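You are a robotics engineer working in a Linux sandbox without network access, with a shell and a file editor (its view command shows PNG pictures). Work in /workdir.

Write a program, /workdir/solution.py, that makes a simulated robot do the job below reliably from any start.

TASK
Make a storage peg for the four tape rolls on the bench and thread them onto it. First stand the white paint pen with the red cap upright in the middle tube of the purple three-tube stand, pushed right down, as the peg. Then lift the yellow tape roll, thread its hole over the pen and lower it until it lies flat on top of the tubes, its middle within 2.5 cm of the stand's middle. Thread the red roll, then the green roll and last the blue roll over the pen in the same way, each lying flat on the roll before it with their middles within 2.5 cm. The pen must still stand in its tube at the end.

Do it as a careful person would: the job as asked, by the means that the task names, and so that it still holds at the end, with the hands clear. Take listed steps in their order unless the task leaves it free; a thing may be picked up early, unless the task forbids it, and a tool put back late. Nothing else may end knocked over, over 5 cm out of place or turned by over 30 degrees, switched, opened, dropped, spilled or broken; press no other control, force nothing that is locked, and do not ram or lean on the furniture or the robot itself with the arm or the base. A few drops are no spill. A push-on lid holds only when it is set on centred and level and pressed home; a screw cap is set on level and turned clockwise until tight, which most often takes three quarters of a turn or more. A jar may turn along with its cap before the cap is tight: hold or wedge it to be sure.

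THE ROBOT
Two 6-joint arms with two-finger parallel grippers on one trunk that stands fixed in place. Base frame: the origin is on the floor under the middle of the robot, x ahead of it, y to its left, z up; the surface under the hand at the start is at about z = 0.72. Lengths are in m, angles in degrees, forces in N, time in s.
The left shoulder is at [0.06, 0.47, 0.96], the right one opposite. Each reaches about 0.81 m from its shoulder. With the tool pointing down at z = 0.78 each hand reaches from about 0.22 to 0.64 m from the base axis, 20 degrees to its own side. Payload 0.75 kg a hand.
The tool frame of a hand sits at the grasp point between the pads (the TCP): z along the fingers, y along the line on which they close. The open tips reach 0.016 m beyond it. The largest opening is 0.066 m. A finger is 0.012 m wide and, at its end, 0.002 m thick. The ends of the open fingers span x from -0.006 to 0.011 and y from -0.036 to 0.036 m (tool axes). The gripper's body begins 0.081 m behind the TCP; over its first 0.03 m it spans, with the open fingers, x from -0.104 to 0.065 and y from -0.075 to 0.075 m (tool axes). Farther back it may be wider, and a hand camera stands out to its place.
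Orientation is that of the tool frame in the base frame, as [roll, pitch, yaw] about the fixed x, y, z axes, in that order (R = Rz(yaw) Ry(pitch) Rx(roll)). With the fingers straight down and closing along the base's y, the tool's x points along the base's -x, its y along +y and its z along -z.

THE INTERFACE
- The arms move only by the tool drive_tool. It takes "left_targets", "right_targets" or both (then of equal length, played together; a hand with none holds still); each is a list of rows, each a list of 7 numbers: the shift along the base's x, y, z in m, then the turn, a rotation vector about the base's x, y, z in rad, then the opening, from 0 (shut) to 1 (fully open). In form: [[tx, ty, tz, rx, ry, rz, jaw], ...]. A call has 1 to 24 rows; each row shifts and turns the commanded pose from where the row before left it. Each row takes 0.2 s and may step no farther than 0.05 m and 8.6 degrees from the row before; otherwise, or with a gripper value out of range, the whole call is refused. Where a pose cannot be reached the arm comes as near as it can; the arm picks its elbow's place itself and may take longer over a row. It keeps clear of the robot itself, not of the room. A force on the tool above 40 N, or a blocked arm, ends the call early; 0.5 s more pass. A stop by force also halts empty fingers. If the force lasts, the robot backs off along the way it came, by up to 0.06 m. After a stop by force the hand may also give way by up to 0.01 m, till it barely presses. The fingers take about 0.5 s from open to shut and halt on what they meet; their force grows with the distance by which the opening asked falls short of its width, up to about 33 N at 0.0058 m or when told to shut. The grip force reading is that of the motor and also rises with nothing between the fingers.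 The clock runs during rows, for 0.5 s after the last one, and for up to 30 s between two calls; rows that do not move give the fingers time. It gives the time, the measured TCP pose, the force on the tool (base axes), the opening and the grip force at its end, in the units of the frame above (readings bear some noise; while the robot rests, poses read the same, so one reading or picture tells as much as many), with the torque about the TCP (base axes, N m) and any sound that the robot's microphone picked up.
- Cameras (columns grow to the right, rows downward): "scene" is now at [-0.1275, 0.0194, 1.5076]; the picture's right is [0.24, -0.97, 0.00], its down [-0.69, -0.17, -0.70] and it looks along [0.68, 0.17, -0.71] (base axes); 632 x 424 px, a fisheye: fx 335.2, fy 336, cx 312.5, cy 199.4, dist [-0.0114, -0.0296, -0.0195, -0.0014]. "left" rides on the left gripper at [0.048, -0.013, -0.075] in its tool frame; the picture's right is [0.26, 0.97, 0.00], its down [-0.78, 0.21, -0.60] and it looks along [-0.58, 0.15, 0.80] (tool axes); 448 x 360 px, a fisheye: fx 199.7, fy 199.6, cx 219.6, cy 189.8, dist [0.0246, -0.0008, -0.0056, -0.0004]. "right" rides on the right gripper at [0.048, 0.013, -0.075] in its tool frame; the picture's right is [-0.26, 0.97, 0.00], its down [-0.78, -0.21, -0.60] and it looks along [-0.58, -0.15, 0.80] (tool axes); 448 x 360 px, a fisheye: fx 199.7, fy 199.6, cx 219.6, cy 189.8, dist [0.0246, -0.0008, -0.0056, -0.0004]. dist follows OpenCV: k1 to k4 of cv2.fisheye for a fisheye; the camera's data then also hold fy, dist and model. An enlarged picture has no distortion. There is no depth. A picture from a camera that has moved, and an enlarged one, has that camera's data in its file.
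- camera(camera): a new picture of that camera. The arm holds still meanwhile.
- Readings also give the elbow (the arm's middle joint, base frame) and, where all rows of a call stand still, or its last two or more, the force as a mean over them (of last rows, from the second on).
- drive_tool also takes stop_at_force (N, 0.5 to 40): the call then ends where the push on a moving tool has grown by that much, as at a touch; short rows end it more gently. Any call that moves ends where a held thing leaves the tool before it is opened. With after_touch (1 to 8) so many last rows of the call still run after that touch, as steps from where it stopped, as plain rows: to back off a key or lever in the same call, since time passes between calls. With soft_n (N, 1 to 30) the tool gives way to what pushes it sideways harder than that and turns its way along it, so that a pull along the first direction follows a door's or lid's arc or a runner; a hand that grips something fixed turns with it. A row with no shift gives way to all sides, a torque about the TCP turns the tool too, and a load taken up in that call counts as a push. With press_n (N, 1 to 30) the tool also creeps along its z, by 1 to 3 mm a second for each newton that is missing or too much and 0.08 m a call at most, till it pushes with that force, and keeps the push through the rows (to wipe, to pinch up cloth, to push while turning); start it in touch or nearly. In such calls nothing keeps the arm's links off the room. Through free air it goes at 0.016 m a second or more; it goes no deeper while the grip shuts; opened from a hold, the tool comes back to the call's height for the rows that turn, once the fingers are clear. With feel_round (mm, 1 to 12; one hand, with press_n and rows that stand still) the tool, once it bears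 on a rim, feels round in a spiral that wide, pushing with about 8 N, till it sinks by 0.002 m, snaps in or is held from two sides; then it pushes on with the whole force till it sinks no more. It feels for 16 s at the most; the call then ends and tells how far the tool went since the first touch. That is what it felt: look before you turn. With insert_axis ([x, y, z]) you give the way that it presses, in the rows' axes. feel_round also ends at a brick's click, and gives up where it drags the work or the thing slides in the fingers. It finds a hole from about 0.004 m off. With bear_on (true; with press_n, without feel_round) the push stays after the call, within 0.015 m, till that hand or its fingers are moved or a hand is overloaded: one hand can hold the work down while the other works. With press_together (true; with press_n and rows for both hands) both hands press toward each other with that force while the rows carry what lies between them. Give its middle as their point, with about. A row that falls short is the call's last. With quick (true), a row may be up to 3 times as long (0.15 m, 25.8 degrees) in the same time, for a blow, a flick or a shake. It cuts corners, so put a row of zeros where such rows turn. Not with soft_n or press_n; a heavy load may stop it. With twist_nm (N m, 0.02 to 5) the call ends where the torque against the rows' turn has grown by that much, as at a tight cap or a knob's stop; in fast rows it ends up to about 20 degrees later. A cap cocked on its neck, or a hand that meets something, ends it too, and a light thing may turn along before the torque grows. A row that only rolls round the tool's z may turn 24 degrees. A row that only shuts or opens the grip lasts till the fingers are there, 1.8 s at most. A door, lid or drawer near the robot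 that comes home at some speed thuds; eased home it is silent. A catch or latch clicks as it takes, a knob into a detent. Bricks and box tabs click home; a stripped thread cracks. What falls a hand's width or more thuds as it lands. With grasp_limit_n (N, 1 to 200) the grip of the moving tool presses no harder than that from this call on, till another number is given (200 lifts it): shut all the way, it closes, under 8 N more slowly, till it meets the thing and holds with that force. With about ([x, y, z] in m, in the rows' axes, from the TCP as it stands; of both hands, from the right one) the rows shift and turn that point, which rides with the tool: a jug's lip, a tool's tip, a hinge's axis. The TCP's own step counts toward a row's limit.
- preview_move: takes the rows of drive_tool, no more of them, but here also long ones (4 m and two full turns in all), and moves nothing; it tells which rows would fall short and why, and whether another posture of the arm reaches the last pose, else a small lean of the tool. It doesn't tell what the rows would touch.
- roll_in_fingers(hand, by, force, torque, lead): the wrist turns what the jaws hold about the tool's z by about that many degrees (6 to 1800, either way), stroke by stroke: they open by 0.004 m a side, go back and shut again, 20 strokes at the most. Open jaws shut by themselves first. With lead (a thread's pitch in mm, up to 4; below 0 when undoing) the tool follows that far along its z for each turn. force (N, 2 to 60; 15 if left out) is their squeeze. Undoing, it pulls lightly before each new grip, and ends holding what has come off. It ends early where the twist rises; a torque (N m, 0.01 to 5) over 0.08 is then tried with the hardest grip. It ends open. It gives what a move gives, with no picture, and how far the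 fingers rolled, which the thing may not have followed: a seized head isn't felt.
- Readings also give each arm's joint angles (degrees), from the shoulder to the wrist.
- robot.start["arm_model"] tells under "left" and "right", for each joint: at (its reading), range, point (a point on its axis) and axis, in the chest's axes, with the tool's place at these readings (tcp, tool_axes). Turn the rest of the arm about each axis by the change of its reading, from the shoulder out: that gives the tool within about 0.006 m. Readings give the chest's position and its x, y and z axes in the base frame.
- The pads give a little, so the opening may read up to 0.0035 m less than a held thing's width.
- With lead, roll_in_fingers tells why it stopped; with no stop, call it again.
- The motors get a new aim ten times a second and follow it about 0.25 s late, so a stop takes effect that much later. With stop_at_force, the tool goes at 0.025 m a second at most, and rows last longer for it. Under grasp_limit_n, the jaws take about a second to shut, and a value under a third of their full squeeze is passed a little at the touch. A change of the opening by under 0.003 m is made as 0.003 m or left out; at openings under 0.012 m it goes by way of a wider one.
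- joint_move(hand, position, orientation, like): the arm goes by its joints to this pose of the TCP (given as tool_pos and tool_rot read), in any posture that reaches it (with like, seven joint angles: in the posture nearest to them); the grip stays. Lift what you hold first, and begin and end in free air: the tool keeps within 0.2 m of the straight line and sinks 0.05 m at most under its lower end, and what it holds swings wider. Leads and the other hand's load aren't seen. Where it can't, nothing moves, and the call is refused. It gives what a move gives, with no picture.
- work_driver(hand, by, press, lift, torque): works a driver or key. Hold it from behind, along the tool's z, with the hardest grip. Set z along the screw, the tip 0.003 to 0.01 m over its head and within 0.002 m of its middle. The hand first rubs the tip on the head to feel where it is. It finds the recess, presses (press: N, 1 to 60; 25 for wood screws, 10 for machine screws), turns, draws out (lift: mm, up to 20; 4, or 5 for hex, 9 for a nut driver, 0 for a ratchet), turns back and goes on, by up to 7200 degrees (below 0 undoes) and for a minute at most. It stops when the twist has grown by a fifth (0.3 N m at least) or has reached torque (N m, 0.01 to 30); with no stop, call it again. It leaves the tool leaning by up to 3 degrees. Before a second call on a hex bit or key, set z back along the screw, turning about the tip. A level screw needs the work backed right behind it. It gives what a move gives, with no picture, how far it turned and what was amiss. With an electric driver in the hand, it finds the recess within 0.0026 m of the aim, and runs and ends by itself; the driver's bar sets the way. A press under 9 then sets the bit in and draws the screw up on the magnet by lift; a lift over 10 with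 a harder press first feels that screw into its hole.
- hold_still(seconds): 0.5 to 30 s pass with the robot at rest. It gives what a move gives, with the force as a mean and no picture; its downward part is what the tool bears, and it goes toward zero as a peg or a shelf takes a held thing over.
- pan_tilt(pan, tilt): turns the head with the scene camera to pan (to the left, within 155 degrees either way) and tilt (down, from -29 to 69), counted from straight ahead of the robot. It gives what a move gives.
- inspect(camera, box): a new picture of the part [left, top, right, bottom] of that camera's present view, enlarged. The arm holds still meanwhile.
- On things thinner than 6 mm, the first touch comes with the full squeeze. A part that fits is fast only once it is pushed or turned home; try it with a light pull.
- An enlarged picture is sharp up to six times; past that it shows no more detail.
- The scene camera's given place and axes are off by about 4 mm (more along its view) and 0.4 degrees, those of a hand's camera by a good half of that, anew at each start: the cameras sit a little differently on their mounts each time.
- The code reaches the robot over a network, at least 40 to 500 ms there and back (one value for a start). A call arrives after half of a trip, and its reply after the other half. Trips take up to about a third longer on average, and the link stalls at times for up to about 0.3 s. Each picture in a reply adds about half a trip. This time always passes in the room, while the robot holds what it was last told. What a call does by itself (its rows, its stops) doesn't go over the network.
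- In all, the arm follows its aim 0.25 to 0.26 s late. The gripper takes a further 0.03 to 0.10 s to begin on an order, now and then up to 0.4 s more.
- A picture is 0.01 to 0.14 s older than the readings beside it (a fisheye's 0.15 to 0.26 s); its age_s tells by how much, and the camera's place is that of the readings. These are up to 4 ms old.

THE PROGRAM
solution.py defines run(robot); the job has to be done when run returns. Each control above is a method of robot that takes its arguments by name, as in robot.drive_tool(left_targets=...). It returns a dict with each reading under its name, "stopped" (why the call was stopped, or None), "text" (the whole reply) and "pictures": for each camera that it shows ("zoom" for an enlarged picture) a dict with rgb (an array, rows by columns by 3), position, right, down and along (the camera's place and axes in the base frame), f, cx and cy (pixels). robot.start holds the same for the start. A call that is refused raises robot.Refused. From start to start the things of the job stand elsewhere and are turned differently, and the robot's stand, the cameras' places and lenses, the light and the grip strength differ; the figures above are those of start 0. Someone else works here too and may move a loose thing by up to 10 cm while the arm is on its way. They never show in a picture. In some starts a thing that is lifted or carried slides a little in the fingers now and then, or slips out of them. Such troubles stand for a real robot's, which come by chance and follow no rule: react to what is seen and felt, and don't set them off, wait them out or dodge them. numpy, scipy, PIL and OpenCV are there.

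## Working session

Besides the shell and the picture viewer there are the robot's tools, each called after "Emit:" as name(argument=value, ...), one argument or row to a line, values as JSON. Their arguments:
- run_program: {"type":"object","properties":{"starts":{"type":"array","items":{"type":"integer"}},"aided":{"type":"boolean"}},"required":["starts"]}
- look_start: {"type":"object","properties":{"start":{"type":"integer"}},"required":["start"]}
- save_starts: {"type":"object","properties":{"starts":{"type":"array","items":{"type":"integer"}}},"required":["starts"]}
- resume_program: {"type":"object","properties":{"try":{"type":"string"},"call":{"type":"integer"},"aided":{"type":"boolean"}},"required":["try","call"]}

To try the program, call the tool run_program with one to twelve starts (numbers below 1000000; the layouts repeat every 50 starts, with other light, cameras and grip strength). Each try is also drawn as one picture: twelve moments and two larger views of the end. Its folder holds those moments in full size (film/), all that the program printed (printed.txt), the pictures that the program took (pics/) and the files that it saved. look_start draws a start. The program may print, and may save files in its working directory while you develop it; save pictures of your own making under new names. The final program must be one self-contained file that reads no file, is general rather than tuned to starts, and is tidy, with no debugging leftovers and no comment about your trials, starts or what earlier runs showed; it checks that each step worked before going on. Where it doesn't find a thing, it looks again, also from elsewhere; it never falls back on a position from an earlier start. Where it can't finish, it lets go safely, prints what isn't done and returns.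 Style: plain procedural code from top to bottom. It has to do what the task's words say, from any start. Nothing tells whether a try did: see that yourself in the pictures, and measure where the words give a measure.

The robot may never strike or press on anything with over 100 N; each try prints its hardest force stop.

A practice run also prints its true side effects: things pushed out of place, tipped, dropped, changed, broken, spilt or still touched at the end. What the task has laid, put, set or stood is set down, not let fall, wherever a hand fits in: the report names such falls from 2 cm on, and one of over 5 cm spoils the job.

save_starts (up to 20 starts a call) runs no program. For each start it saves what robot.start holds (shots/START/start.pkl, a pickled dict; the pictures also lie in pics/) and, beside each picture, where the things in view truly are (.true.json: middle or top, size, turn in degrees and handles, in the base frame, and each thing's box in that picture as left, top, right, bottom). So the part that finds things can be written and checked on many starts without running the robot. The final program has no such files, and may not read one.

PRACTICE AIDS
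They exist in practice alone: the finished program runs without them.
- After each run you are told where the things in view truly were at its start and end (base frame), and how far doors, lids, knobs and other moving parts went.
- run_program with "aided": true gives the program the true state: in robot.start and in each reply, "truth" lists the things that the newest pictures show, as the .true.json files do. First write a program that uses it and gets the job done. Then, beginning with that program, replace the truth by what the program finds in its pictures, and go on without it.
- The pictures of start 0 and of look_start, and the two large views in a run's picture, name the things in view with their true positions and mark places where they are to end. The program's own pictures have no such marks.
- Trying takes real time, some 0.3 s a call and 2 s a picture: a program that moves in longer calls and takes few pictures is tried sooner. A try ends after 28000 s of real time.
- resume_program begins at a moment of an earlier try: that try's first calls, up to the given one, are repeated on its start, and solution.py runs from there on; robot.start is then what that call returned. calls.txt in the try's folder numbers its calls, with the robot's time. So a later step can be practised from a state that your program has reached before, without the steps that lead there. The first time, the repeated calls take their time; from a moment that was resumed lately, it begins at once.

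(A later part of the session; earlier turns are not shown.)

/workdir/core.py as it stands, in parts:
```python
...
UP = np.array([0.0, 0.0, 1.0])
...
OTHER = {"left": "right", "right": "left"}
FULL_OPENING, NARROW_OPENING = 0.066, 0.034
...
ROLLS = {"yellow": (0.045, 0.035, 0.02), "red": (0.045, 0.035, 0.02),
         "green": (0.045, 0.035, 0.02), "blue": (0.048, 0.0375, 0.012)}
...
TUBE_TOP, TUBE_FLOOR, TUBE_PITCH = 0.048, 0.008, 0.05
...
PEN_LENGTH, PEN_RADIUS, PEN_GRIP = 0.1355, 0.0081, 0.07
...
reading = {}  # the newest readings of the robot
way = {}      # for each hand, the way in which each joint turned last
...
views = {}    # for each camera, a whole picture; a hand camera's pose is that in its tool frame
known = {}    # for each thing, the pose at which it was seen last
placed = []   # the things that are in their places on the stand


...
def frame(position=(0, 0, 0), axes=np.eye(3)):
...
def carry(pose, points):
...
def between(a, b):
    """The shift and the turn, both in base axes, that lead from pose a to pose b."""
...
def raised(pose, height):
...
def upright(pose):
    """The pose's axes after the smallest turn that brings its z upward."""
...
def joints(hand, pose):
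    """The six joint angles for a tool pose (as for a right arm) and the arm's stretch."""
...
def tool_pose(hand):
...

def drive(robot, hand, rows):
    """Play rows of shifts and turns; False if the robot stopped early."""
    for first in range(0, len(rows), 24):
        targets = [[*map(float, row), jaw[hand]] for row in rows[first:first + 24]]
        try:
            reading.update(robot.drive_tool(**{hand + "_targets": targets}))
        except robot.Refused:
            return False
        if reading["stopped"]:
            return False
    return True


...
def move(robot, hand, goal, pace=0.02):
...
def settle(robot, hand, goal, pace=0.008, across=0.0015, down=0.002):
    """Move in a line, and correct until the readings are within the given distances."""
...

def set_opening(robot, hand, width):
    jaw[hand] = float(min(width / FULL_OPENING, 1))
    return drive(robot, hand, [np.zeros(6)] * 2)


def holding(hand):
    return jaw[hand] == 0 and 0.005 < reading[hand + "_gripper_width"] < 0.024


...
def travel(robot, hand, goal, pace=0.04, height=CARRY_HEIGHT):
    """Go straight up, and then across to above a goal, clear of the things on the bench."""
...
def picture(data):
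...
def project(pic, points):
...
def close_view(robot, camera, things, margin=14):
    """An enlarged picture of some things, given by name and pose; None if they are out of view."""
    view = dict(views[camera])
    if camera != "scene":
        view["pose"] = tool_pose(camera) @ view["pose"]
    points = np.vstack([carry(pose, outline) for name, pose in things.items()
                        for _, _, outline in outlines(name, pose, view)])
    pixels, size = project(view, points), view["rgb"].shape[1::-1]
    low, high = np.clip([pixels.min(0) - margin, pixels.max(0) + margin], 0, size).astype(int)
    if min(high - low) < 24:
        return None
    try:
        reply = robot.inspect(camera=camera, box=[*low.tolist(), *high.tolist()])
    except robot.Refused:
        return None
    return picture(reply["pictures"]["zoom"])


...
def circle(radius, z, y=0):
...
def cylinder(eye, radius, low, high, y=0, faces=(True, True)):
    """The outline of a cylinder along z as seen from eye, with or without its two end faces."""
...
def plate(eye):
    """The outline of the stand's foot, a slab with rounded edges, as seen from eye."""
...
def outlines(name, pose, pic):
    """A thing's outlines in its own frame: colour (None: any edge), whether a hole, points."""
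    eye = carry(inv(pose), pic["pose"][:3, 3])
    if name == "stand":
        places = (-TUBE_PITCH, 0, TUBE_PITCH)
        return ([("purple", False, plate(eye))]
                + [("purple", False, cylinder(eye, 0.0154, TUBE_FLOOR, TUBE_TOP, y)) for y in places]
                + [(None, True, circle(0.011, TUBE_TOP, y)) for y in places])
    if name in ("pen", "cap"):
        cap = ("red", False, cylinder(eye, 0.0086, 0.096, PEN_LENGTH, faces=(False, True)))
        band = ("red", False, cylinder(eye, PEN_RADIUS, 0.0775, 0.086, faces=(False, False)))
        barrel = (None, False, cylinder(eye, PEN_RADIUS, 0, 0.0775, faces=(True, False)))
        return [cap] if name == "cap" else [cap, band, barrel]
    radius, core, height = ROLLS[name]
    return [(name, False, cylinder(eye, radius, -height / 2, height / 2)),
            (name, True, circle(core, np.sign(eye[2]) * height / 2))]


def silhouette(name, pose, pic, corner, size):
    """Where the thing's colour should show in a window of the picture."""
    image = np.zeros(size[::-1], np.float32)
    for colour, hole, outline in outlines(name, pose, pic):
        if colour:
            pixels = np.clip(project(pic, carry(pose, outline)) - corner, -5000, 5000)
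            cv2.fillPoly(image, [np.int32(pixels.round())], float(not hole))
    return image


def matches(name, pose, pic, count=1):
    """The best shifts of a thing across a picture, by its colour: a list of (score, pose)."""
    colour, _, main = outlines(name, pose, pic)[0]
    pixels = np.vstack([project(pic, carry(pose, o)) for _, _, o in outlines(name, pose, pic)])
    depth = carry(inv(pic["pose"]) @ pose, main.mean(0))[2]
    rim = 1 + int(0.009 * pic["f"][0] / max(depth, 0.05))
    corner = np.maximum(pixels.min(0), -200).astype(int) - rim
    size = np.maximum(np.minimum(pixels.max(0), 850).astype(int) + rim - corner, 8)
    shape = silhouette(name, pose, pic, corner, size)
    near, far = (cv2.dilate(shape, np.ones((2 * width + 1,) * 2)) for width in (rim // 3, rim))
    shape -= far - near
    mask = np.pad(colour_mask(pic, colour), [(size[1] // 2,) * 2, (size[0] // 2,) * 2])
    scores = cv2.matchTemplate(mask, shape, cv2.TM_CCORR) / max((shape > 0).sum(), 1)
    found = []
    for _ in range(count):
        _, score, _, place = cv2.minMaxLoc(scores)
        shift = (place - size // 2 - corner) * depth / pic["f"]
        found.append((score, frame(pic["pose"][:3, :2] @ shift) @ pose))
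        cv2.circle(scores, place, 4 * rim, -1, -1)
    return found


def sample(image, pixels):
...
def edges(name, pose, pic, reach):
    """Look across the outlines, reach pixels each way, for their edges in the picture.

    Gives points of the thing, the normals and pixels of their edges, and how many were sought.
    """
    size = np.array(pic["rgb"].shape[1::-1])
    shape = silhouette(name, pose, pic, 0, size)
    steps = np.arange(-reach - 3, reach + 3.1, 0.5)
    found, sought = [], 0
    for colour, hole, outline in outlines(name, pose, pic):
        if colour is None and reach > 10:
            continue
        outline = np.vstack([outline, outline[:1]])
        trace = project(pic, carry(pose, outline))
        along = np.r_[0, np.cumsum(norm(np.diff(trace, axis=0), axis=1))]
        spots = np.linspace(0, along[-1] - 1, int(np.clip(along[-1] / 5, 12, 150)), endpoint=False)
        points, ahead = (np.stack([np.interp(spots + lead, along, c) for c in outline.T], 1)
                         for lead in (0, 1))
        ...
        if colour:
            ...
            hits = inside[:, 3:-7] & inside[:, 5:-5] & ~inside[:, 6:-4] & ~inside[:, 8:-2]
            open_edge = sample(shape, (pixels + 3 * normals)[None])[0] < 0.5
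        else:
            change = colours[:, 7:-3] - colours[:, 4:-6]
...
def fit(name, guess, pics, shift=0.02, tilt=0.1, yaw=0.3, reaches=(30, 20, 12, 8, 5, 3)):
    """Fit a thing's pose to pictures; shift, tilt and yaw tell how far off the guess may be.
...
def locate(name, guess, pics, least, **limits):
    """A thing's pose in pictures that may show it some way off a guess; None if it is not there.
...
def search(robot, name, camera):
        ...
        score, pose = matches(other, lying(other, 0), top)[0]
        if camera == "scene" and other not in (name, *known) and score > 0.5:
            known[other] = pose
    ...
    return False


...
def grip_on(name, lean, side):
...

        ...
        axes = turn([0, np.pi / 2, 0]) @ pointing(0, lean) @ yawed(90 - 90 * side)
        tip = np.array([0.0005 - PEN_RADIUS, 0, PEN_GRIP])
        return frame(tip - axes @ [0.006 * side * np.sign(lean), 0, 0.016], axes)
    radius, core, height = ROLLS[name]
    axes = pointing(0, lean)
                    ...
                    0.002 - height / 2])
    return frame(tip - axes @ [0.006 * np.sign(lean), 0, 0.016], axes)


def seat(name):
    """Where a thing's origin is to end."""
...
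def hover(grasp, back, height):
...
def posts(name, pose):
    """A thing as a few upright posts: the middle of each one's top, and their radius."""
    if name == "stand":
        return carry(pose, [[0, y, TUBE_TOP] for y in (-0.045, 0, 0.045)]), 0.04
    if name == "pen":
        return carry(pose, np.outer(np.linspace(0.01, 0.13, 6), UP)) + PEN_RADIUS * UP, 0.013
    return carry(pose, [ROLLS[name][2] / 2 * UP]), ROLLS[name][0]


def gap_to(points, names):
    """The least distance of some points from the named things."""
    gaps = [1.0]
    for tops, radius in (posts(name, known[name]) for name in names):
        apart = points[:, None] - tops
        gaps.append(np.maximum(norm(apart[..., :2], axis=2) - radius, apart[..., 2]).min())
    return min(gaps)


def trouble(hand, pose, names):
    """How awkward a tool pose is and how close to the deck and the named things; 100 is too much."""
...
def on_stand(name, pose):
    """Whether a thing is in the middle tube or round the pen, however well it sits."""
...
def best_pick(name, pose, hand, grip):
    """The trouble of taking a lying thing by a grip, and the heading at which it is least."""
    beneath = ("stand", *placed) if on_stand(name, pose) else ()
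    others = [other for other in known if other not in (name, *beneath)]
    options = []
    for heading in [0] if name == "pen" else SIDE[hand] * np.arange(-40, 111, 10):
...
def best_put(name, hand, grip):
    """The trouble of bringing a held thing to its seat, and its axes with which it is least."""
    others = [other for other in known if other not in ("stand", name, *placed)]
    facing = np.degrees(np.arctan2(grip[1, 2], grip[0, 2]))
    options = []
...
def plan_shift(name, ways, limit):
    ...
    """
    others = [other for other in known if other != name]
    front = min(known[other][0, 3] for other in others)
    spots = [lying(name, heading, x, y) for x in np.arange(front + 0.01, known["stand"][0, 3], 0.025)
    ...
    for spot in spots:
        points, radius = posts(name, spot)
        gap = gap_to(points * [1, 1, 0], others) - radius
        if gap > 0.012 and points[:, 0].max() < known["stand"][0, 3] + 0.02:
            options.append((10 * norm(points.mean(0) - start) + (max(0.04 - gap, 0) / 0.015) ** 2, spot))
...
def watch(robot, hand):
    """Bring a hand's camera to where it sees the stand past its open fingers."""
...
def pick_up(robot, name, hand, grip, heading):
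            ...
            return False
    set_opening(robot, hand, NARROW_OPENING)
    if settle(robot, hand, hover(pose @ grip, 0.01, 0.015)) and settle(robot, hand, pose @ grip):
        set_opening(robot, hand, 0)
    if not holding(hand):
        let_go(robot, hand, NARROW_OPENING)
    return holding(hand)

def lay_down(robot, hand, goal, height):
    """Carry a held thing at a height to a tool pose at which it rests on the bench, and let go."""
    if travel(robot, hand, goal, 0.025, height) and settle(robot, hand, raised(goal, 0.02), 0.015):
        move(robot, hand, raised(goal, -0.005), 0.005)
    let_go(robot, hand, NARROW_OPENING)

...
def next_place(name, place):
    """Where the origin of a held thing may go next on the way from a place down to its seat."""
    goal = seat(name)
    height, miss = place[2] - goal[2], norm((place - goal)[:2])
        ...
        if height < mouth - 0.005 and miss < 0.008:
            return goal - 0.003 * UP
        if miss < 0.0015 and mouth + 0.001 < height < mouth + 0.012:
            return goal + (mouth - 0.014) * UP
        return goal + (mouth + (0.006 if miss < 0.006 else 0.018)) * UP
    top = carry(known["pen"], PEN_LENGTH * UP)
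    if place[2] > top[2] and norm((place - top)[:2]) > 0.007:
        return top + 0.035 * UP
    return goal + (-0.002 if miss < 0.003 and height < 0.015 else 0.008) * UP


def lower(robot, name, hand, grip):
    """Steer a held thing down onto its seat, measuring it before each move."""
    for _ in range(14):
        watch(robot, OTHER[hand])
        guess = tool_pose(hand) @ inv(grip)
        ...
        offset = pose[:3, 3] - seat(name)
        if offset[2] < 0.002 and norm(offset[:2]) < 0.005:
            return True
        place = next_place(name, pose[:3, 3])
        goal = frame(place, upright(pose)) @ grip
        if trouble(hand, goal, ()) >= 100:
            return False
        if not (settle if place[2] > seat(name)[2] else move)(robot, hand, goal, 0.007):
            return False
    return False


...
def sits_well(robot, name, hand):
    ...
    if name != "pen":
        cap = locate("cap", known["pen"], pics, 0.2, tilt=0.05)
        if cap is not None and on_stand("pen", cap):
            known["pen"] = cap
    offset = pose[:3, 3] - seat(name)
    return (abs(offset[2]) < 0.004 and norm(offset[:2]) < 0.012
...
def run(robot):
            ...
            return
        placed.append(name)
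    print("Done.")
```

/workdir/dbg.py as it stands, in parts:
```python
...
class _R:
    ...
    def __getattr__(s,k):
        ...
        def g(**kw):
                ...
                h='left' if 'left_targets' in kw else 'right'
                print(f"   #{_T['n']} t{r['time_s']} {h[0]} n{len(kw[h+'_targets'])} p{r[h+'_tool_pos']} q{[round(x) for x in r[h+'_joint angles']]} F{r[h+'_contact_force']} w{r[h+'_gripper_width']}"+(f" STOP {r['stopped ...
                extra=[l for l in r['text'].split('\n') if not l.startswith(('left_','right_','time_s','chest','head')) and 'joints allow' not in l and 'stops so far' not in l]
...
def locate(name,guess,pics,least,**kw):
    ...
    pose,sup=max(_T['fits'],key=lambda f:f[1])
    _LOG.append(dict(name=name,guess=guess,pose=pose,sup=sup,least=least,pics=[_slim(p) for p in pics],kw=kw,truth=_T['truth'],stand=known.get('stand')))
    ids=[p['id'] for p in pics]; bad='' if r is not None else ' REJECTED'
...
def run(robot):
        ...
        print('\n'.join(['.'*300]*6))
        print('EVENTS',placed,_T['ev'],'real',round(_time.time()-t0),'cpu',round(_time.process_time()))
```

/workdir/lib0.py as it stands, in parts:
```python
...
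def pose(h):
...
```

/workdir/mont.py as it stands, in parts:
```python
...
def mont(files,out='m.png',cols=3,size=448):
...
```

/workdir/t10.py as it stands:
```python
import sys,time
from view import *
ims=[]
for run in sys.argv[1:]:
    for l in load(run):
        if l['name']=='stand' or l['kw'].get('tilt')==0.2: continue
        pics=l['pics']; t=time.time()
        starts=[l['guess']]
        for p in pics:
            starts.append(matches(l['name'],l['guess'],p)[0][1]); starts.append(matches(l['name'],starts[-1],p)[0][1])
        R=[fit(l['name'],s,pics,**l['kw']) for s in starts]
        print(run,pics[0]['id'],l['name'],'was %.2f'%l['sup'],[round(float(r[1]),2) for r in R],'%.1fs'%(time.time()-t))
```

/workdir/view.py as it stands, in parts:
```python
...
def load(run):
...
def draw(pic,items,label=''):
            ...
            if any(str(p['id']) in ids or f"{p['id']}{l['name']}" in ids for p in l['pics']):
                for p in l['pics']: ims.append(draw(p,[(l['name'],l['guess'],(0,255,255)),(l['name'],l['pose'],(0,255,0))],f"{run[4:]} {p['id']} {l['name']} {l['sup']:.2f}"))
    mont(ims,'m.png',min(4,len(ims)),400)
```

```bash
cd /workdir && grep -B1 -A3 '<pick_up True' runs/011_start0/printed.txt | grep -v TEXT | cut -c1-160;  grep -v TEXT runs/012_start11/printed.txt | cut -c1-200 | sed -n 330,400p
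```

```text
   #18 t22.2 l n2 p[0.345, 0.0289, 0.7397] q[70, 48, 0, 90, -62, 44, 116] F[-4.8, 11.9, 9.0] w0.0143
<pick_up True
   #19 t27.9 l n24 p[0.3969, 0.0389, 0.8699] q[48, 34, 0, 78, 12, 53, 99] F[-10.9, 11.4, 2.2] w0.0143
   #20 t30.5 l n9 p[0.5169, 0.046, 0.867] q[33, 43, 0, 75, 57, 41, 96] F[-14.3, 10.3, 3.1] w0.0143
>watch ['right'] call 20
--
   #54 t73.9 l n2 p[0.4271, 0.2335, 0.7418] q[50, 43, 0, 103, -57, 52, 133] F[-1.4, -0.4, -0.3] w0.0095
<pick_up True
   #55 t79.5 l n24 p[0.4403, 0.1798, 0.9051] q[46, 25, 0, 87, -22, 65, 62] F[-11.2, 10.7, 0.2] w0.0095
   #56 t84.9 l n23 p[0.553, 0.0586, 0.895] q[34, 43, 0, 64, 29, 43, -46] F[-14.9, 8.8, 1.3] w0.0095
>watch ['right'] call 56
--
   #88 t125.9 l n2 p[0.3623, -0.0386, 0.7421] q[71, 56, 0, 72, -56, 45, 98] F[-5.4, 11.5, 6.7] w0.0103
<pick_up True
   #89 t131.4 l n24 p[0.4241, -0.0071, 0.9038] q[57, 40, 0, 63, -14, 57, 30] F[-2.1, 1.9, -7.1] w0.0103
   #90 t135.4 l n16 p[0.555, 0.0548, 0.9001] q[34, 44, 0, 62, 29, 45, -46] F[-4.2, 2.3, 3.9] w0.0103
>watch ['right'] call 90
--
   #121 t174.1 l n2 p[0.5029, 0.3688, 0.7379] q[-1, 39, 0, 113, 80, 33, -133] F[-7.1, 2.2, 8.1] w0.0103
<pick_up True
   #122 t179.6 l n24 p[0.5626, 0.1408, 0.8929] q[26, 36, 0, 76, 35, 42, -59] F[-15.8, 7.4, 0.6] w0.01
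   #123 t181.0 l n3 p[0.5527, 0.0586, 0.8923] q[34, 43, 0, 65, 30, 42, -48] F[-18.6, 11.7, 0.2] w0.01
>watch ['right'] call 123
--
   #163 t228.1 r n2 p[0.4474, -0.1904, 0.7418] q[52, 47, 0, 91, -52, 55, 128] F[-6.1, -6.7, 6.3] w0.0081
<pick_up True
   #164 t233.7 r n24 p[0.4775, -0.1042, 0.9071] q[48, 35, 0, 71, -22, 62, 60] F[-13.9, -13.6, -0.9] w0.0078
   #165 t237.4 r n15 p[0.5476, 0.0096, 0.8994] q[43, 50, 0, 50, 8, 43, -10] F[-19.4, -16.7, 0.7] w0.0078
>watch ['left'] call 165
   #231 t363.0 r n3 p[0.4297, -0.2347, 0.7367] q[48, 39, 0, 113, -74, 37, 133] F[-15.5, -11.1, 18.8] w0.0334
   #232 t364.0 r n1 p[0.43, -0.2338, 0.7367] q[48, 39, 0, 113, -75, 37, 134] F[-22.7, -11.7, 27.2] w0.0356
   #233 t365.1 r n1 p[0.4303, -0.2334, 0.7366] q[48, 39, 0, 113, -75, 37, 134] F[-23.5, -6.4, 30.5] w0.0365
   #234 t366.2 r n1 p[0.4299, -0.2336, 0.7369] q[48, 39, 0, 113, -75, 37, 134] F[-1.5, 1.3, 2.9] w0.0346 STOP stopped in row 1 (right hand): the force on the tool passed its limit at 40 N (the reading
   #235 t367.5 r n2 p[0.4304, -0.2328, 0.7373] q[48, 39, 0, 113, -75, 37, 135] F[0.7, 2.9, 0.9] w0.0344
   #236 t370.0 r n8 p[0.4186, -0.2319, 0.7895] q[49, 30, 0, 116, -65, 40, 123] F[9.8, 8.4, -11.4] w0.0344
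<pick_up False
   #237 t375.2 r n22 p[0.3341, -0.4751, 0.9865] q[-4, -20, 0, 125, 5, 66, -20] F[14.0, 0.0, 1.2] w0.0344
>find ['stand'] call 237
 [239] locate stand sup 0.62 [445.7  98.4 719. ] ax[-0.2 -0.2 57.3] d[-1.8 -4.1 -1.   0.2 -0.2 -0. ]
<find True
GRIP blue right z [0.64, 0.0, -0.77] x [-0.77, 0.0, -0.64] heading -20 cost 2.5
>pick_up ['blue', 'right', np.int64(-20)] call 239
   #240 t380.8 r n16 p[0.3976, -0.2215, 0.9208] q[54, 12, 0, 113, -50, 56, 103] F[-8.0, -11.4, 1.7] w0.066
   #241 t382.9 r n6 p[0.3962, -0.2179, 0.8198] q[54, 25, 0, 117, -62, 45, 122] F[1.0, 2.7, 5.1] w0.066
 [242] locate blue sup 1.00 [ 447.5 -198.9  719.8] ax[ 1.2 -0.4 57.3] d[ 7.8 -7.9 -6.2  0.4  1.2 -3.2]
   #243 t384.9 r n3 p[0.4221, -0.2336, 0.7677] q[49, 33, 0, 115, -70, 38, 129] F[-8.6, -8.5, 5.9] w0.066
 [244] locate blue sup 0.96 [ 447.4 -199.1  721.9] ax[ 1.3 -0.6 57.3] d[-0.1 -0.2  2.   0.1  0.2 -2.3]
   #245 t386.9 r n2 p[0.4227, -0.2331, 0.7673] q[49, 33, 0, 115, -70, 38, 128] F[-6.5, -6.7, 5.9] w0.034
   #246 t388.2 r n2 p[0.4243, -0.2328, 0.7574] q[48, 35, 0, 114, -70, 38, 129] F[-7.8, -9.5, 7.2] w0.034
   #247 t389.9 r n4 p[0.4298, -0.2367, 0.7368] q[48, 38, 0, 113, -74, 37, 133] F[-15.1, -10.1, 15.9] w0.033
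   #248 t390.9 r n1 p[0.432, -0.2342, 0.7368] q[48, 39, 0, 113, -76, 37, 135] F[-12.0, -3.4, 18.6] w0.0352
   #249 t391.9 r n1 p[0.4318, -0.2342, 0.7366] q[48, 39, 0, 113, -76, 37, 134] F[-14.3, -9.3, 21.2] w0.0347
   #250 t393.0 r n1 p[0.432, -0.2339, 0.7366] q[48, 39, 0, 113, -75, 37, 133] F[-14.8, -8.8, 22.8] w0.0343
   #251 t394.1 r n2 p[0.432, -0.2333, 0.7369] q[48, 39, 0, 113, -75, 37, 133] F[-0.6, 0.0, 1.6] w0.0236 STOP stopped in row 1 (right hand): the force on the tool passed its limit at 40 N (the readings
<pick_up True
>bring ['blue', 'right'] call 251
   #252 t399.8 r n24 p[0.4622, -0.0871, 0.9107] q[50, 28, 0, 84, -26, 46, 52] F[-12.0, -14.4, 0.2] w0.0058
   #253 t402.6 r n10 p[0.4752, 0.0677, 0.9027] q[53, 47, 0, 54, -2, 40, 4] F[-16.5, -20.4, 0.4] w0.0058
>lower ['blue', 'right'] call 253
   #254 t405.7 l n11 p[0.4163, 0.2095, 0.9524] q[22, 4, 0, 118, 57, 39, -88] F[-11.7, 6.0, 1.8] w0.0656
 [255] locate stand sup 0.63 [446.5  98.6 718.4] ax[-0.2 -0.3 57.3] d[ 0.8  0.2 -0.6  0.  -0.   0. ]
 [256] locate stand sup 0.30 [462.7 103.2 723.7] ax[-0.4  0.9 57.3] d[16.3  4.6  5.3 -1.2 -0.3  1.9]
MEASURE [255, 256] blue sup 0.51 off [-15.8   0.9  61.8] ax [3.5 0.9] dguess [-16.5   1.4   2.8] tilt 2 ERR [-4.8 -2.1  6.8]
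   #257 t408.7 r n3 p[0.4886, 0.0657, 0.9055] q[52, 48, 0, 54, -4, 37, 3] F[17.3, 22.8, -2.3] w0.0058
   #258 t409.8 r n1 p[0.4887, 0.0643, 0.9042] q[52, 47, 0, 56, -4, 36, 4] F[19.8, 25.6, -1.9] w0.0058
   #259 t410.8 r n1 p[0.4876, 0.0645, 0.9074] q[52, 47, 0, 56, -3, 36, 4] F[2.5, 3.6, -7.6] w0.0058
 [260] locate stand sup 0.64 [446.2  98.5 718.6] ax[-0.2 -0.3 57.3] d[-0.3 -0.1  0.2  0.  -0.   0. ]
 [261] locate stand sup 0.51 [462.7  87.8 726.1] ax[ 0.6  2.  57.3] d[ 16.6 -10.7   7.4  -2.3   0.8   1.6]
MEASURE [260, 261] blue sup 0.77 off [ 2.5 -1.8 59.2] ax [-0.3 -0.3] dguess [ 5.4  1.4 -4.9] tilt 1 ERR [ 0.5 -0.8  0.2]
   #262 t414.6 r n8 p[0.4866, 0.0638, 0.863] q[52, 49, 0, 60, -5, 28, 5] F[3.3, 3.4, 4.3] w0.0058
   #263 t415.9 r n2 p[0.4827, 0.0679, 0.8554] q[52, 51, 0, 59, -5, 30, 6] F[-16.7, -21.7, 1.7] w0.0058
   #264 t416.9 r n1 p[0.4836, 0.0674, 0.8559] q[52, 51, 0, 58, -4, 30, 5] F[-15.7, -20.9, 0.7] w0.0058
   #265 t418.1 r n1 p[0.4853, 0.0663, 0.8561] q[52, 51, 0, 58, -4, 30, 5] F[5.6, 8.2, -4.8] w0.0058
 [266] locate stand sup 0.62 [445.6  98.4 719.2] ax[-0.2 -0.3 57.3] d[-0.6 -0.1  0.5  0.  -0.  -0. ]
 [267] locate stand sup 0.47 [462.7  87.9 726.5] ax[ 0.6  2.1 57.3] d[ 17.1 -10.5   7.3  -2.4   0.8   1.6]
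MEASURE [266, 267] blue sup 0.76 off [0.5 0.2 7. ] ax [0.  0.2] dguess [-0.2  0.2 -0.2] tilt 1 ERR [0.5 0.2 0. ]
   #268 t420.9 r n2 p[0.4861, 0.0661, 0.8497] q[52, 51, 0, 59, -4, 28, 5] F[-1.1, -0.8, 6.4] w0.0058
 [269] locate stand sup 0.62 [445.8  98.5 718.8] ax[-0.2 -0.3 57.3] d[ 0.1  0.  -0.3  0.  -0.   0. ]
 [270] locate stand sup 0.50 [462.7  87.9 726.7] ax[ 0.6  2.2 57.3] d[ 17.  -10.5   7.8  -2.5   0.8   1.6]
MEASURE [269, 270] blue sup 0.73 off [1.2 0.3 0.3] ax [-0.  -0.4] dguess [ 0.1  0.3 -0.6] tilt 1 ERR [0.2 0.3 0.3]
<lower True
   #271 t424.3 r n2 p[0.4858, 0.0664, 0.8495] q[52, 51, 0, 59, -4, 28, 4] F[0.2, 2.3, -0.9] w0.0168
   #272 t426.8 r n8 p[0.4816, 0.058, 0.8961] q[52, 46, 0, 60, -4, 34, 5] F[7.2, 9.8, -7.5] w0.0168
<bring True
   #273 t431.3 r n18 p[0.3312, -0.4753, 1.0027] q[-5, -23, 0, 124, 5, 67, -22] F[12.9, 0.3, 1.4] w0.0168
>sits_well ['blue', 'left'] call 273
 [274] locate stand sup 0.62 [445.7  98.4 719. ] ax[-0.2 -0.3 57.3] d[-0.  -0.1  0.1  0.  -0.  -0. ]
 [275] locate stand sup 0.29 [462.4 103.8 725.3] ax[ 0.1  2.  57.3] d[16.7  5.5  6.3 -2.3  0.3  1.7]
MEASURE [274, 275] blue sup 0.61 off [ 3.9 -0.4 -3. ] ax [ 0.6 -0.3] dguess [ 3.9 -0.4 -3. ] tilt 0 ERR [ 2.9  0.6 -3. ]
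MEASURE [274, 275] cap sup 0.74 off [-3.5 -1.7  5.6] ax [-1.6 -0.9] dguess [-1.8 -0.2  6.3] TRUE [ -1.  -2. 115.] tilt 0 ERR [-5.8 -1.5  5.5]
<sits_well True
   #276 t435.9 l n11 p[0.3278, 0.4805, 0.9789] q[-5, -21, 0, 127, 4, 65, -22] F[14.5, 0.3, 0.8] w0.0656
<put_in_place True
Done.
........................................................................................................................................................................................................
........................................................................................................................................................................................................
........................................................................................................................................................................................................
........................................................................................................................................................................................................
........................................................................................................................................................................................................
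........................................................................................................................................................................................................
```

```bash
cd /workdir && python3 view.py 012_start11:98,100,131,189,191,202,226,228
```

```text
(no output)
```

View /workdir/m.png

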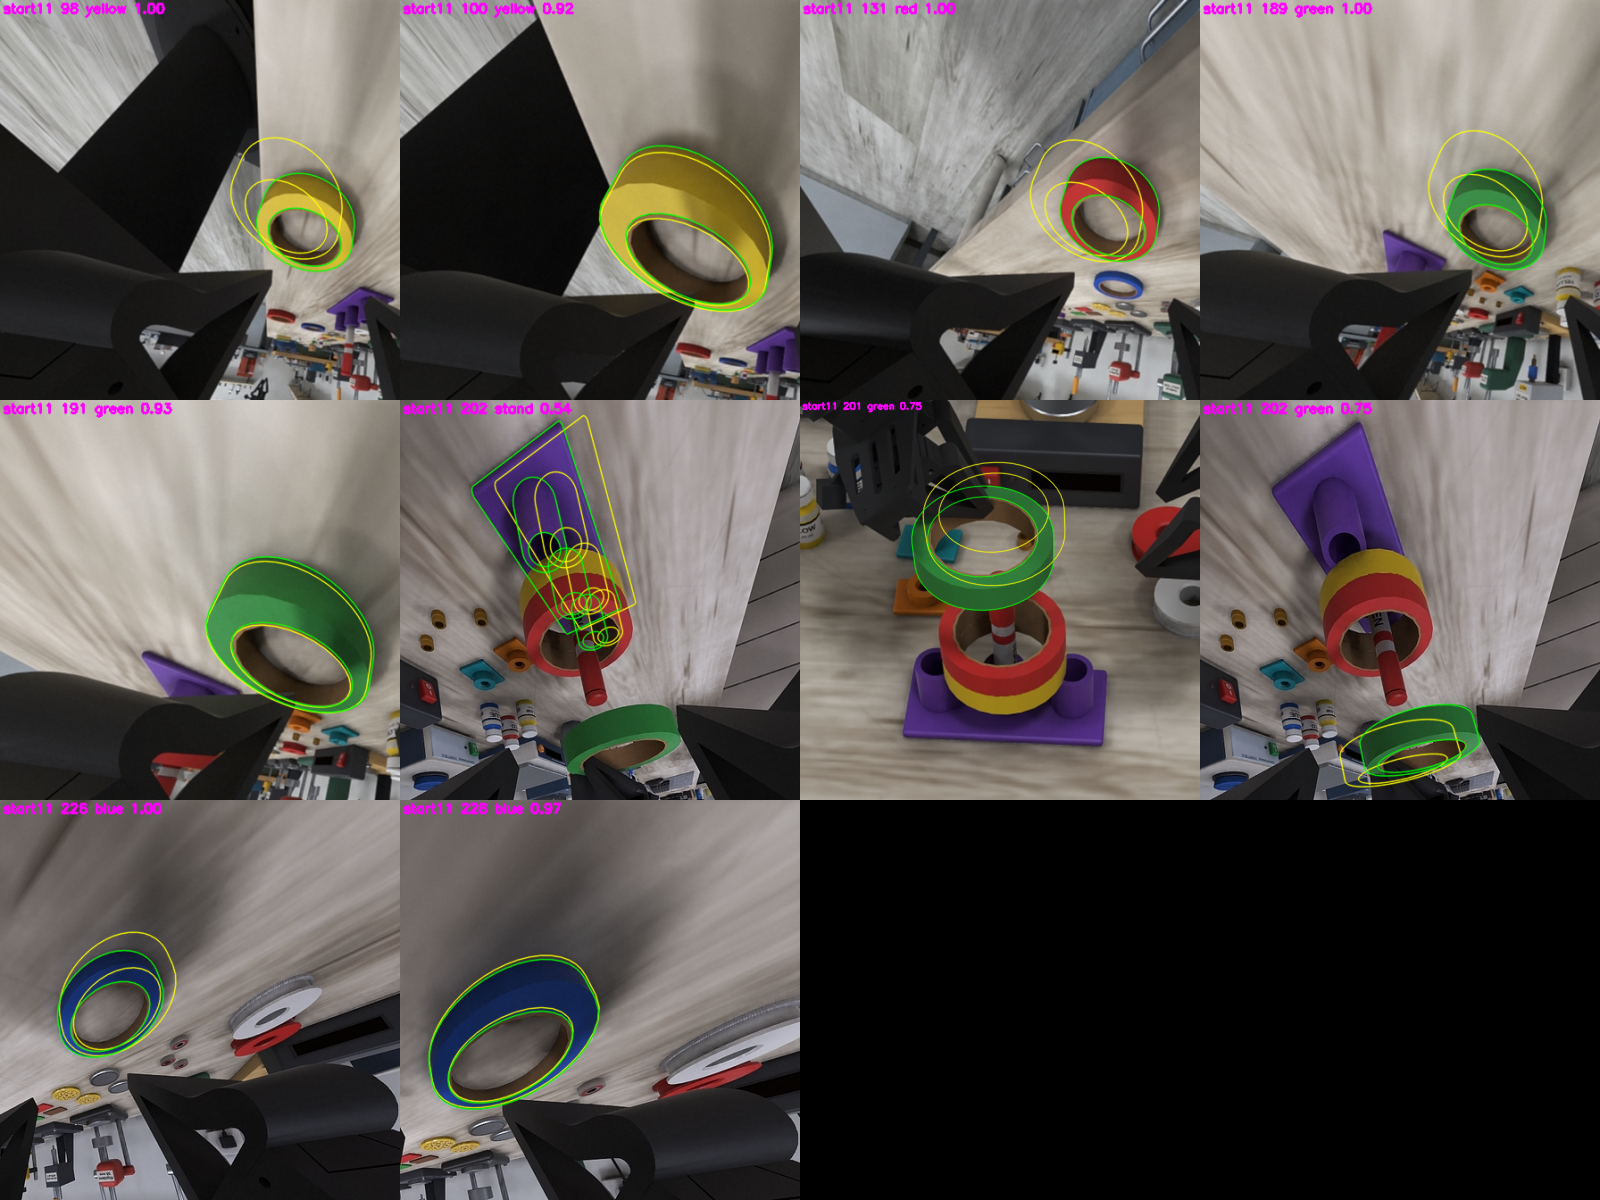

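```bash
cd /workdir && cp core.py core_v2.py && python3 - <<'E'
s=open('core.py').read()
def rep(a,b,n=1):
    global s
    assert s.count(a)==n,(a,s.count(a))
    s=s.replace(a,b)
rep('''known = {}    # for each thing, the pose at which it was seen last
placed = []   # the things that are in their places on the stand
''','''known = {}    # for the stand and each loose thing, the pose at which it was seen last
placed = {}   # for each thing that is in its place, its pose in the stand's frame
''')
rep('''def drive(robot, hand, rows):''','''def drive(robot, hand, rows, **options):''')
rep('''robot.drive_tool(**{hand + "_targets": targets}))''','''robot.drive_tool(**{hand + "_targets": targets}, **options))''')
rep('''def set_opening(robot, hand, width):''','''def touch_down(robot, hand, lowest, force):
    """Let the tool creep down till it bears on something or has sunk to a height; then ease off."""
    start = tool_pose(hand)
    for count in range(7):
        before = tool_pose(hand)[2, 3]
        if not drive(robot, hand, [np.zeros(6)] * 5, press_n=force, insert_axis=[0, 0, -1]):
            return False
        bottom = tool_pose(hand)[2, 3]
        if bottom < lowest or (count and before - bottom < 0.001):
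            break
    way[hand] = np.sign(joints(hand, raised(start, -0.01))[0] - joints(hand, start)[0])
    for _ in range(4):
        if tool_pose(hand)[2, 3] < bottom + 0.0004:
            move(robot, hand, raised(tool_pose(hand), 0.0015))
    return True


def set_opening(robot, hand, width):''')
rep('''0.005 < reading[hand + "_gripper_width"] < 0.024''','''0.003 < reading[hand + "_gripper_width"] < 0.022''')
rep('''        places = (-TUBE_PITCH, 0, TUBE_PITCH)
        return ([("purple", False, plate(eye))]
                + [("purple", False, cylinder(eye, 0.0154, TUBE_FLOOR, TUBE_TOP, y)) for y in places]
                + [(None, True, circle(0.011, TUBE_TOP, y)) for y in places])
''','''        places = (-TUBE_PITCH, 0, TUBE_PITCH)
        tubes = [("purple", False, cylinder(eye, 0.0154, TUBE_FLOOR, TUBE_TOP, y)) for y in places]
        mouths = [(None, True, circle(0.011, TUBE_TOP, y)) for y in places]
        stack = [(colour, hole, carry(placed[roll], outline)) for roll in ROLLS if roll in placed
                 for colour, hole, outline in outlines(roll, pose @ placed[roll], pic)]
        return [("purple", False, plate(eye))] + tubes + (stack or mouths)
''')
rep('''    """A thing's outlines in its own frame: colour (None: any edge), whether a hole, points."""''',
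'''    """A thing's outlines in its own frame: colour (None: any edge), whether a hole, points.

    Later ones cover earlier ones. The rolls that are in their places count as part of the stand.
    """''')
rep('''def silhouette(name, pose, pic, corner, size):
    """Where the thing's colour should show in a window of the picture."""
    image = np.zeros(size[::-1], np.float32)
    for colour, hole, outline in outlines(name, pose, pic):
        if colour:
            pixels = np.clip(project(pic, carry(pose, outline)) - corner, -5000, 5000)
            cv2.fillPoly(image, [np.int32(pixels.round())], float(not hole))
    return image
''','''def silhouette(name, pose, pic, colour, corner, size):
    """Where one of a thing's colours should show in a window of the picture."""
    image = np.zeros(size[::-1], np.float32)
    for own, hole, outline in outlines(name, pose, pic):
        if own:
            pixels = np.clip(project(pic, carry(pose, outline)) - corner, -5000, 5000)
            cv2.fillPoly(image, [np.int32(pixels.round())], float(own == colour and not hole))
    return image
''')
rep('''    shape = silhouette(name, pose, pic, corner, size)
''','''    shape = silhouette(name, pose, pic, colour, corner, size)
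''')
rep('''    shape = silhouette(name, pose, pic, 0, size)
    steps = np.arange(-reach - 3, reach + 3.1, 0.5)
    found, sought = [], 0
    for colour, hole, outline in outlines(name, pose, pic):
''','''    parts = outlines(name, pose, pic)
    shapes = {colour: silhouette(name, pose, pic, colour, 0, size) for colour, _, _ in parts}
    steps = np.arange(-reach - 3, reach + 3.1, 0.5)
    found, sought = [], 0
    for colour, hole, outline in parts:
''')
rep('''            open_edge = sample(shape, (pixels + 3 * normals)[None])[0] < 0.5
''','''            within, without = sample(shapes[colour], [pixels - 2 * normals, pixels + 3 * normals])
            open_edge = (within > 0.5) & (without < 0.5)
''')
rep('''    shapes = {colour: silhouette(name, pose, pic, colour, 0, size) for colour, _, _ in parts}
''','''    shapes = {colour: silhouette(name, pose, pic, colour, 0, size)
              for colour in {part[0] for part in parts} - {None}}
''')
rep('''other not in (name, *known) and score''','''other not in (name, *known, *placed) and score''')
rep('''        tip = np.array([0.0005 - PEN_RADIUS, 0, PEN_GRIP])
        return frame(tip - axes @ [0.006 * side * np.sign(lean), 0, 0.016], axes)
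''','''        tip = np.array([0.001 - PEN_RADIUS, 0, PEN_GRIP])
        return frame(tip - axes @ [0.011 if side * lean > 0 else -0.006, 0, 0.016], axes)
''')
rep('''    return frame(tip - axes @ [0.006 * np.sign(lean), 0, 0.016], axes)
''','''    return frame(tip - axes @ [0.011 if lean > 0 else -0.006, 0, 0.016], axes)
''')
rep('''    """A thing as a few upright posts: the middle of each one's top, and their radius."""
    if name == "stand":
        return carry(pose, [[0, y, TUBE_TOP] for y in (-0.045, 0, 0.045)]), 0.04
    if name == "pen":
        return carry(pose, np.outer(np.linspace(0.01, 0.13, 6), UP)) + PEN_RADIUS * UP, 0.013
    return carry(pose, [ROLLS[name][2] / 2 * UP]), ROLLS[name][0]
''','''    """A thing as a few upright posts: the middle of each one's top, and the radius of each."""
    if name == "stand":
        parts = [(carry(pose, [[0, y, TUBE_TOP] for y in (-0.045, 0, 0.045)]), [0.04] * 3)]
        parts += [posts(other, pose @ placed[other]) for other in placed]
        return [np.concatenate(column) for column in zip(*parts)]
    if name == "pen":
        return carry(pose, np.outer(np.linspace(0.01, 0.13, 6), UP)) + PEN_RADIUS * UP, [0.013] * 6
    return carry(pose, [ROLLS[name][2] / 2 * UP]), ROLLS[name][:1]
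''')
rep('''    for tops, radius in (posts(name, known[name]) for name in names):
        apart = points[:, None] - tops
        gaps.append(np.maximum(norm(apart[..., :2], axis=2) - radius, apart[..., 2]).min())
''','''    for tops, radii in (posts(name, known[name]) for name in names):
        apart = points[:, None] - tops
        gaps.append(np.maximum(norm(apart[..., :2], axis=2) - radii, apart[..., 2]).min())
''')
rep('''    beneath = ("stand", *placed) if on_stand(name, pose) else ()
    others = [other for other in known if other not in (name, *beneath)]
''','''    others = set(known) - {name, "stand" if on_stand(name, pose) else name}
''')
rep('''    others = [other for other in known if other not in ("stand", name, *placed)]
''','''    others = set(known) - {name, "stand"}
''')
rep('''    others = [other for other in known if other != name]
''','''    others = set(known) - {name}
''')
rep('''        points, radius = posts(name, spot)
        gap = gap_to(points * [1, 1, 0], others) - radius
''','''        points, radii = posts(name, spot)
        gap = gap_to(points * [1, 1, 0], others) - radii[0]
''')
rep('''    set_opening(robot, hand, NARROW_OPENING)
    if settle(robot, hand, hover(pose @ grip, 0.01, 0.015)) and settle(robot, hand, pose @ grip):
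        set_opening(robot, hand, 0)
''','''    set_opening(robot, hand, NARROW_OPENING)
    grasp = pose @ grip
    if (settle(robot, hand, raised(grasp, 0.012), 0.008, 0.003, 0.004)
            and touch_down(robot, hand, grasp[2, 3] - 0.006, 4)):
        set_opening(robot, hand, 0)
''')
rep('''    if travel(robot, hand, goal, 0.025, height) and settle(robot, hand, raised(goal, 0.02), 0.015):
        move(robot, hand, raised(goal, -0.005), 0.005)
''','''    if (travel(robot, hand, goal, 0.025, height)
            and settle(robot, hand, raised(goal, 0.018), 0.015, 0.004, 0.004)):
        touch_down(robot, hand, goal[2, 3] - 0.02, 4)
''')
rep('''    """Where the origin of a held thing may go next on the way from a place down to its seat."""
''','''    """Where the origin of a held thing may go next on its way down; None if it may touch down."""
''')
rep('''            return goal - 0.003 * UP
''','''            return None
''')
rep('''    top = carry(known["pen"], PEN_LENGTH * UP)
''','''    top = carry(known["stand"] @ placed["pen"], PEN_LENGTH * UP)
''')
rep('''    return goal + (-0.002 if miss < 0.003 and height < 0.015 else 0.008) * UP
''','''    return None if miss < 0.004 and height < 0.015 else goal + 0.008 * UP
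''')
rep('''    for _ in range(14):
        watch(robot, OTHER[hand])''','''    touched = False
    for _ in range(14):
        watch(robot, OTHER[hand])''')
rep('''        if offset[2] < 0.002 and norm(offset[:2]) < 0.005:
            return True
        place = next_place(name, pose[:3, 3])
        goal = frame(place, upright(pose)) @ grip
        if trouble(hand, goal, ()) >= 100:
            return False
        if not (settle if place[2] > seat(name)[2] else move)(robot, hand, goal, 0.007):
            return False
    return False
''','''        if touched and offset[2] < 0.005 and norm(offset[:2]) < 0.008:
            return True
        place = next_place(name, pose[:3, 3])
        touched = place is None
        if touched:
            lowest = tool_pose(hand)[2, 3] - offset[2] - 0.004
            went = touch_down(robot, hand, lowest, 5 if name == "pen" else 2.5)
        else:
            goal = frame(place, upright(pose)) @ grip
            went = trouble(hand, goal, ()) < 100 and settle(robot, hand, goal, 0.007)
        if not went:
            return False
    return False
''')
rep('''        cap = locate("cap", known["pen"], pics, 0.2, tilt=0.05)
        if cap is not None and on_stand("pen", cap):
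            known["pen"] = cap
''','''        cap = locate("cap", known["stand"] @ placed["pen"], pics, 0.2, tilt=0.05)
        if cap is not None and on_stand("pen", cap):
            placed["pen"] = inv(known["stand"]) @ cap
''')
rep('''        placed.append(name)
''','''        placed[name] = inv(known["stand"]) @ known.pop(name)
''')
open('core.py','w').write(s)
s=open('dbg.py').read()
s=s.replace("stand=known.get('stand')))","stand=known.get('stand'),placed=dict(placed)))").replace("print('EVENTS',placed,","print('EVENTS',list(placed),")
s=s.replace("""+(f" STOP {r['stopped']}" if r['stopped'] else ''))""","""+(' press' if 'press_n' in kw else '')+(f" STOP {r['stopped']}" if r['stopped'] else ''))""")
open('dbg.py','w').write(s)
s=open('view.py').read()
s=s.replace("                for p in l['pics']: ims","                placed.clear(); placed.update(l.get('placed',{}))\n                for p in l['pics']: ims")
open('view.py','w').write(s)
E
cat > t11.py <<'E'
import sys,time
from view import *
ims=[]
L=load('012_start11')
fin={124:'yellow',182:'red',219:'green'}
for l in L:
    i=l['pics'][0]['id']
    if l['name']=='stand' and i>100:
        t=time.time(); r=locate('stand',l['guess'],l['pics'],0,**l['kw']); sh=fit('stand',r,l['pics'],reaches=(3,),**l['kw'])[1]
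        print(i,list(placed),'was %.2f now %.2f'%(l['sup'],sh),np.round(r[:3,3]*1000,1),np.round(between(l['pose'],r)*[1000,1000,1000,57,57,57],1),'%.2fs'%(time.time()-t))
        if i in (202,255,256,275): ims.append(draw(l['pics'][0],[('stand',r,(0,255,0))],str(i)))
    if fin.get(i)==l['name']: placed[l['name']]=inv(l['stand'])@l['pose']
mont(ims,'m.png',4,400)
E
python3 t11.py; python3 t10.py 012_start23 012_start11 | awk 'NR%3==0'
```

```text
108 [] was 0.93 now 0.93 [446.3  98.6 718.1] [0. 0. 0. 0. 0. 0.] 0.13s
109 [] was 0.86 now 0.86 [462.3  93.1 719.4] [0. 0. 0. 0. 0. 0.] 0.08s
111 [] was 0.93 now 0.93 [446.3  98.7 718.1] [0. 0. 0. 0. 0. 0.] 0.10s
112 [] was 0.87 now 0.87 [462.1  93.  719.6] [-0. -0.  0.  0. -0.  0.] 0.08s
116 [] was 0.74 now 0.74 [445.5  98.5 718.9] [0. 0. 0. 0. 0. 0.] 0.11s
117 [] was 0.62 now 0.62 [462.   92.9 720.7] [-0.  0. -0. -0.  0.  0.] 0.09s
119 [] was 0.76 now 0.76 [445.5  98.5 718.9] [0. 0. 0. 0. 0. 0.] 0.11s
120 [] was 0.59 now 0.59 [461.9  92.9 720.7] [-0. -0.  0.  0. -0.  0.] 0.09s
124 [] was 0.76 now 0.76 [445.7  98.5 718.6] [0. 0. 0. 0. 0. 0.] 0.11s
125 [] was 0.61 now 0.60 [461.8  93.  720.6] [ 0.  0. -0.  0. -0. -0.] 0.09s
128 ['yellow'] was 0.76 now 0.94 [446.4  98.7 717.9] [ 0.7  0.2 -0.9  0.1  0.1  0.1] 0.16s
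147 ['yellow'] was 0.76 now 0.95 [446.4  98.7 717.9] [ 0.8  0.2 -0.9  0.1  0.   0.1] 0.16s
164 ['yellow'] was 0.77 now 0.80 [445.7  98.4 718.6] [ 0.6  0.2 -0.7  0.   0.  -0. ] 0.15s
165 ['yellow'] was 0.59 now 0.96 [462.3  93.  719.7] [ 0.1 -0.  -0.5 -0.4 -0.2 -0.1] 0.12s
170 ['yellow'] was 0.79 now 0.94 [446.4  98.7 718. ] [ 0.7  0.2 -0.8  0.   0.  -0. ] 0.14s
171 ['yellow'] was 0.60 now 0.95 [462.   93.  719.8] [ 0.1 -0.1 -0.4 -0.4 -0.1 -0.1] 0.11s
174 ['yellow'] was 0.65 now 0.57 [445.9  98.5 718.7] [ 0.1  0.  -0.1 -0.   0.  -0. ] 0.16s
175 ['yellow'] was 0.48 now 0.62 [462.   92.9 720.2] [ 0.1  0.1 -0.6 -0.4 -0.1 -0.1] 0.12s
177 ['yellow'] was 0.67 now 0.52 [445.9  98.5 718.6] [ 0.2  0.  -0.2  0.  -0.   0. ] 0.16s
178 ['yellow'] was 0.53 now 0.52 [462.   92.8 720.2] [ 0.1  0.  -0.5 -0.4 -0.2 -0.1] 0.12s
182 ['yellow'] was 0.69 now 0.52 [446.2  98.6 718.1] [ 0.5  0.1 -0.5  0.   0.  -0. ] 0.15s
183 ['yellow'] was 0.53 now 0.53 [462.1  92.7 720.6] [ 0.1  0.  -0.1 -0.1 -0.1 -0.1] 0.12s
186 ['yellow', 'red'] was 0.69 now 0.95 [446.7  98.7 717.7] [ 1.   0.3 -1.3  0.2  0.2  0.1] 0.21s
201 ['yellow', 'red'] was 0.68 now 0.85 [447.5  98.9 717.1] [ 0.9  0.2 -1.3  0.1  0.1  0. ] 0.18s
202 ['yellow', 'red'] was 0.54 now 0.88 [462.2  93.1 719.7] [ 0.2  0.1 -0.7 -0.3 -0.1 -0.1] 0.15s
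204 ['yellow', 'red'] was 0.69 now 0.86 [447.1  98.8 717.3] [ 1.   0.2 -1.3  0.1  0.1  0. ] 0.19s
205 ['yellow', 'red'] was 0.53 now 0.88 [462.2  93.2 719.7] [ 0.2  0.2 -0.9 -0.3 -0.1 -0. ] 0.15s
207 ['yellow', 'red'] was 0.65 now 0.61 [446.2  98.5 718.6] [ 0.4  0.1 -0.3  0.   0.1 -0. ] 0.20s
208 ['yellow', 'red'] was 0.52 now 0.74 [462.2  92.9 719.3] [ 0.1  0.3 -0.9 -0.3 -0.1 -0. ] 0.16s
211 ['yellow', 'red'] was 0.66 now 0.66 [446.6  98.6 718. ] [ 0.7  0.2 -0.9  0.   0.1 -0. ] 0.21s
212 ['yellow', 'red'] was 0.51 now 0.71 [462.2  92.8 719.6] [ 0.2  0.3 -1.3 -0.4 -0.1 -0. ] 0.16s
214 ['yellow', 'red'] was 0.63 now 0.59 [446.4  98.6 718.1] [ 0.5  0.1 -0.6  0.  -0.  -0. ] 0.21s
215 ['yellow', 'red'] was 0.49 now 0.62 [462.1  92.6 720. ] [ 0.2  0.2 -0.8 -0.3 -0.3 -0.1] 0.16s
219 ['yellow', 'red'] was 0.62 now 0.34 [444.1  98.2 720.4] [-1.6 -0.2  1.6 -0.  -0.  -0. ] 0.21s
220 ['yellow', 'red'] was 0.49 now 0.58 [462.2  93.1 719.8] [ 0.3  0.4 -1.1 -0.2 -2.3 -0.2] 0.16s
223 ['yellow', 'red', 'green'] was 0.62 now 0.75 [446.5  98.6 717.8] [ 0.9  0.3 -1.2  0.1  0.1  0.1] 0.27s
239 ['yellow', 'red', 'green'] was 0.62 now 0.75 [446.5  98.6 717.8] [ 0.8  0.2 -1.2  0.1  0.1  0.1] 0.27s
255 ['yellow', 'red', 'green'] was 0.63 now 0.68 [447.1  98.7 717.6] [ 0.6  0.1 -0.8  0.   0.1  0. ] 0.25s
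256 ['yellow', 'red', 'green'] was 0.30 now 0.72 [462.6  87.9 726. ] [ -0.1 -15.3   2.3  -1.1   0.8  -0.3] 0.19s
260 ['yellow', 'red', 'green'] was 0.64 now 0.66 [446.9  98.7 717.7] [ 0.7  0.1 -1.   0.   0.1  0. ] 0.26s
261 ['yellow', 'red', 'green'] was 0.51 now 0.72 [462.9  87.8 726. ] [ 0.1  0.  -0.1  0.1 -0.2  0.1] 0.19s
266 ['yellow', 'red', 'green'] was 0.62 now 0.46 [446.   98.5 718.6] [ 0.4  0.1 -0.6  0.   0.1  0. ] 0.28s
267 ['yellow', 'red', 'green'] was 0.47 now 0.52 [463.9  87.1 722.7] [ 1.2 -0.8 -3.8  1.7 -2.2  0.6] 0.19s
269 ['yellow', 'red', 'green'] was 0.62 now 0.45 [445.8  98.5 718.8] [ 0.1 -0.  -0.1  0.  -0.2  0. ] 0.26s
270 ['yellow', 'red', 'green'] was 0.50 now 0.54 [463.9  87.1 722.9] [ 1.2 -0.8 -3.8  1.7 -2.4  0.6] 0.19s
274 ['yellow', 'red', 'green'] was 0.62 now 0.43 [448.6  98.2 715. ] [ 2.8 -0.2 -3.9  0.3 -0.1  0.2] 0.26s
275 ['yellow', 'red', 'green'] was 0.29 now 0.54 [463.7  87.1 722.2] [  1.3 -16.7  -3.1   1.9  -1.1   0.3] 0.19s
012_start23 17 pen was 0.94 [0.95, 0.95, 0.95] 0.1s
012_start23 33 pen was 0.92 [0.94, 0.94, 0.94] 0.1s
012_start23 50 pen was 0.94 [0.95, 0.96, 0.96] 0.1s
012_start23 61 pen was 0.88 [0.14, 0.98, 0.98] 0.1s
012_start23 79 pen was 0.92 [0.12, 0.96, 0.96] 0.1s
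012_start23 97 pen was 0.08 [0.05, 0.98, 0.98] 0.1s
012_start11 9 pen was 0.90 [0.91, 0.91, 0.91] 0.1s
012_start11 28 pen was 0.91 [0.92, 0.93, 0.93] 0.1s
012_start11 53 pen was 0.91 [0.91, 0.91, 0.91] 0.1s
012_start11 98 yellow was 1.00 [1.0, 1.0, 1.0] 0.1s
012_start11 131 red was 1.00 [1.0, 1.0, 1.0] 0.1s
012_start11 152 red was 0.86 [0.86, 0.84, 0.87] 0.1s
012_start11 191 green was 0.93 [0.93, 0.93, 0.93] 0.1s
012_start11 228 blue was 0.97 [0.97, 0.97, 0.97] 0.1s
012_start11 274 cap was 0.74 [0.74, 0.74, 0.74, 0.74, 0.74] 0.2s
```

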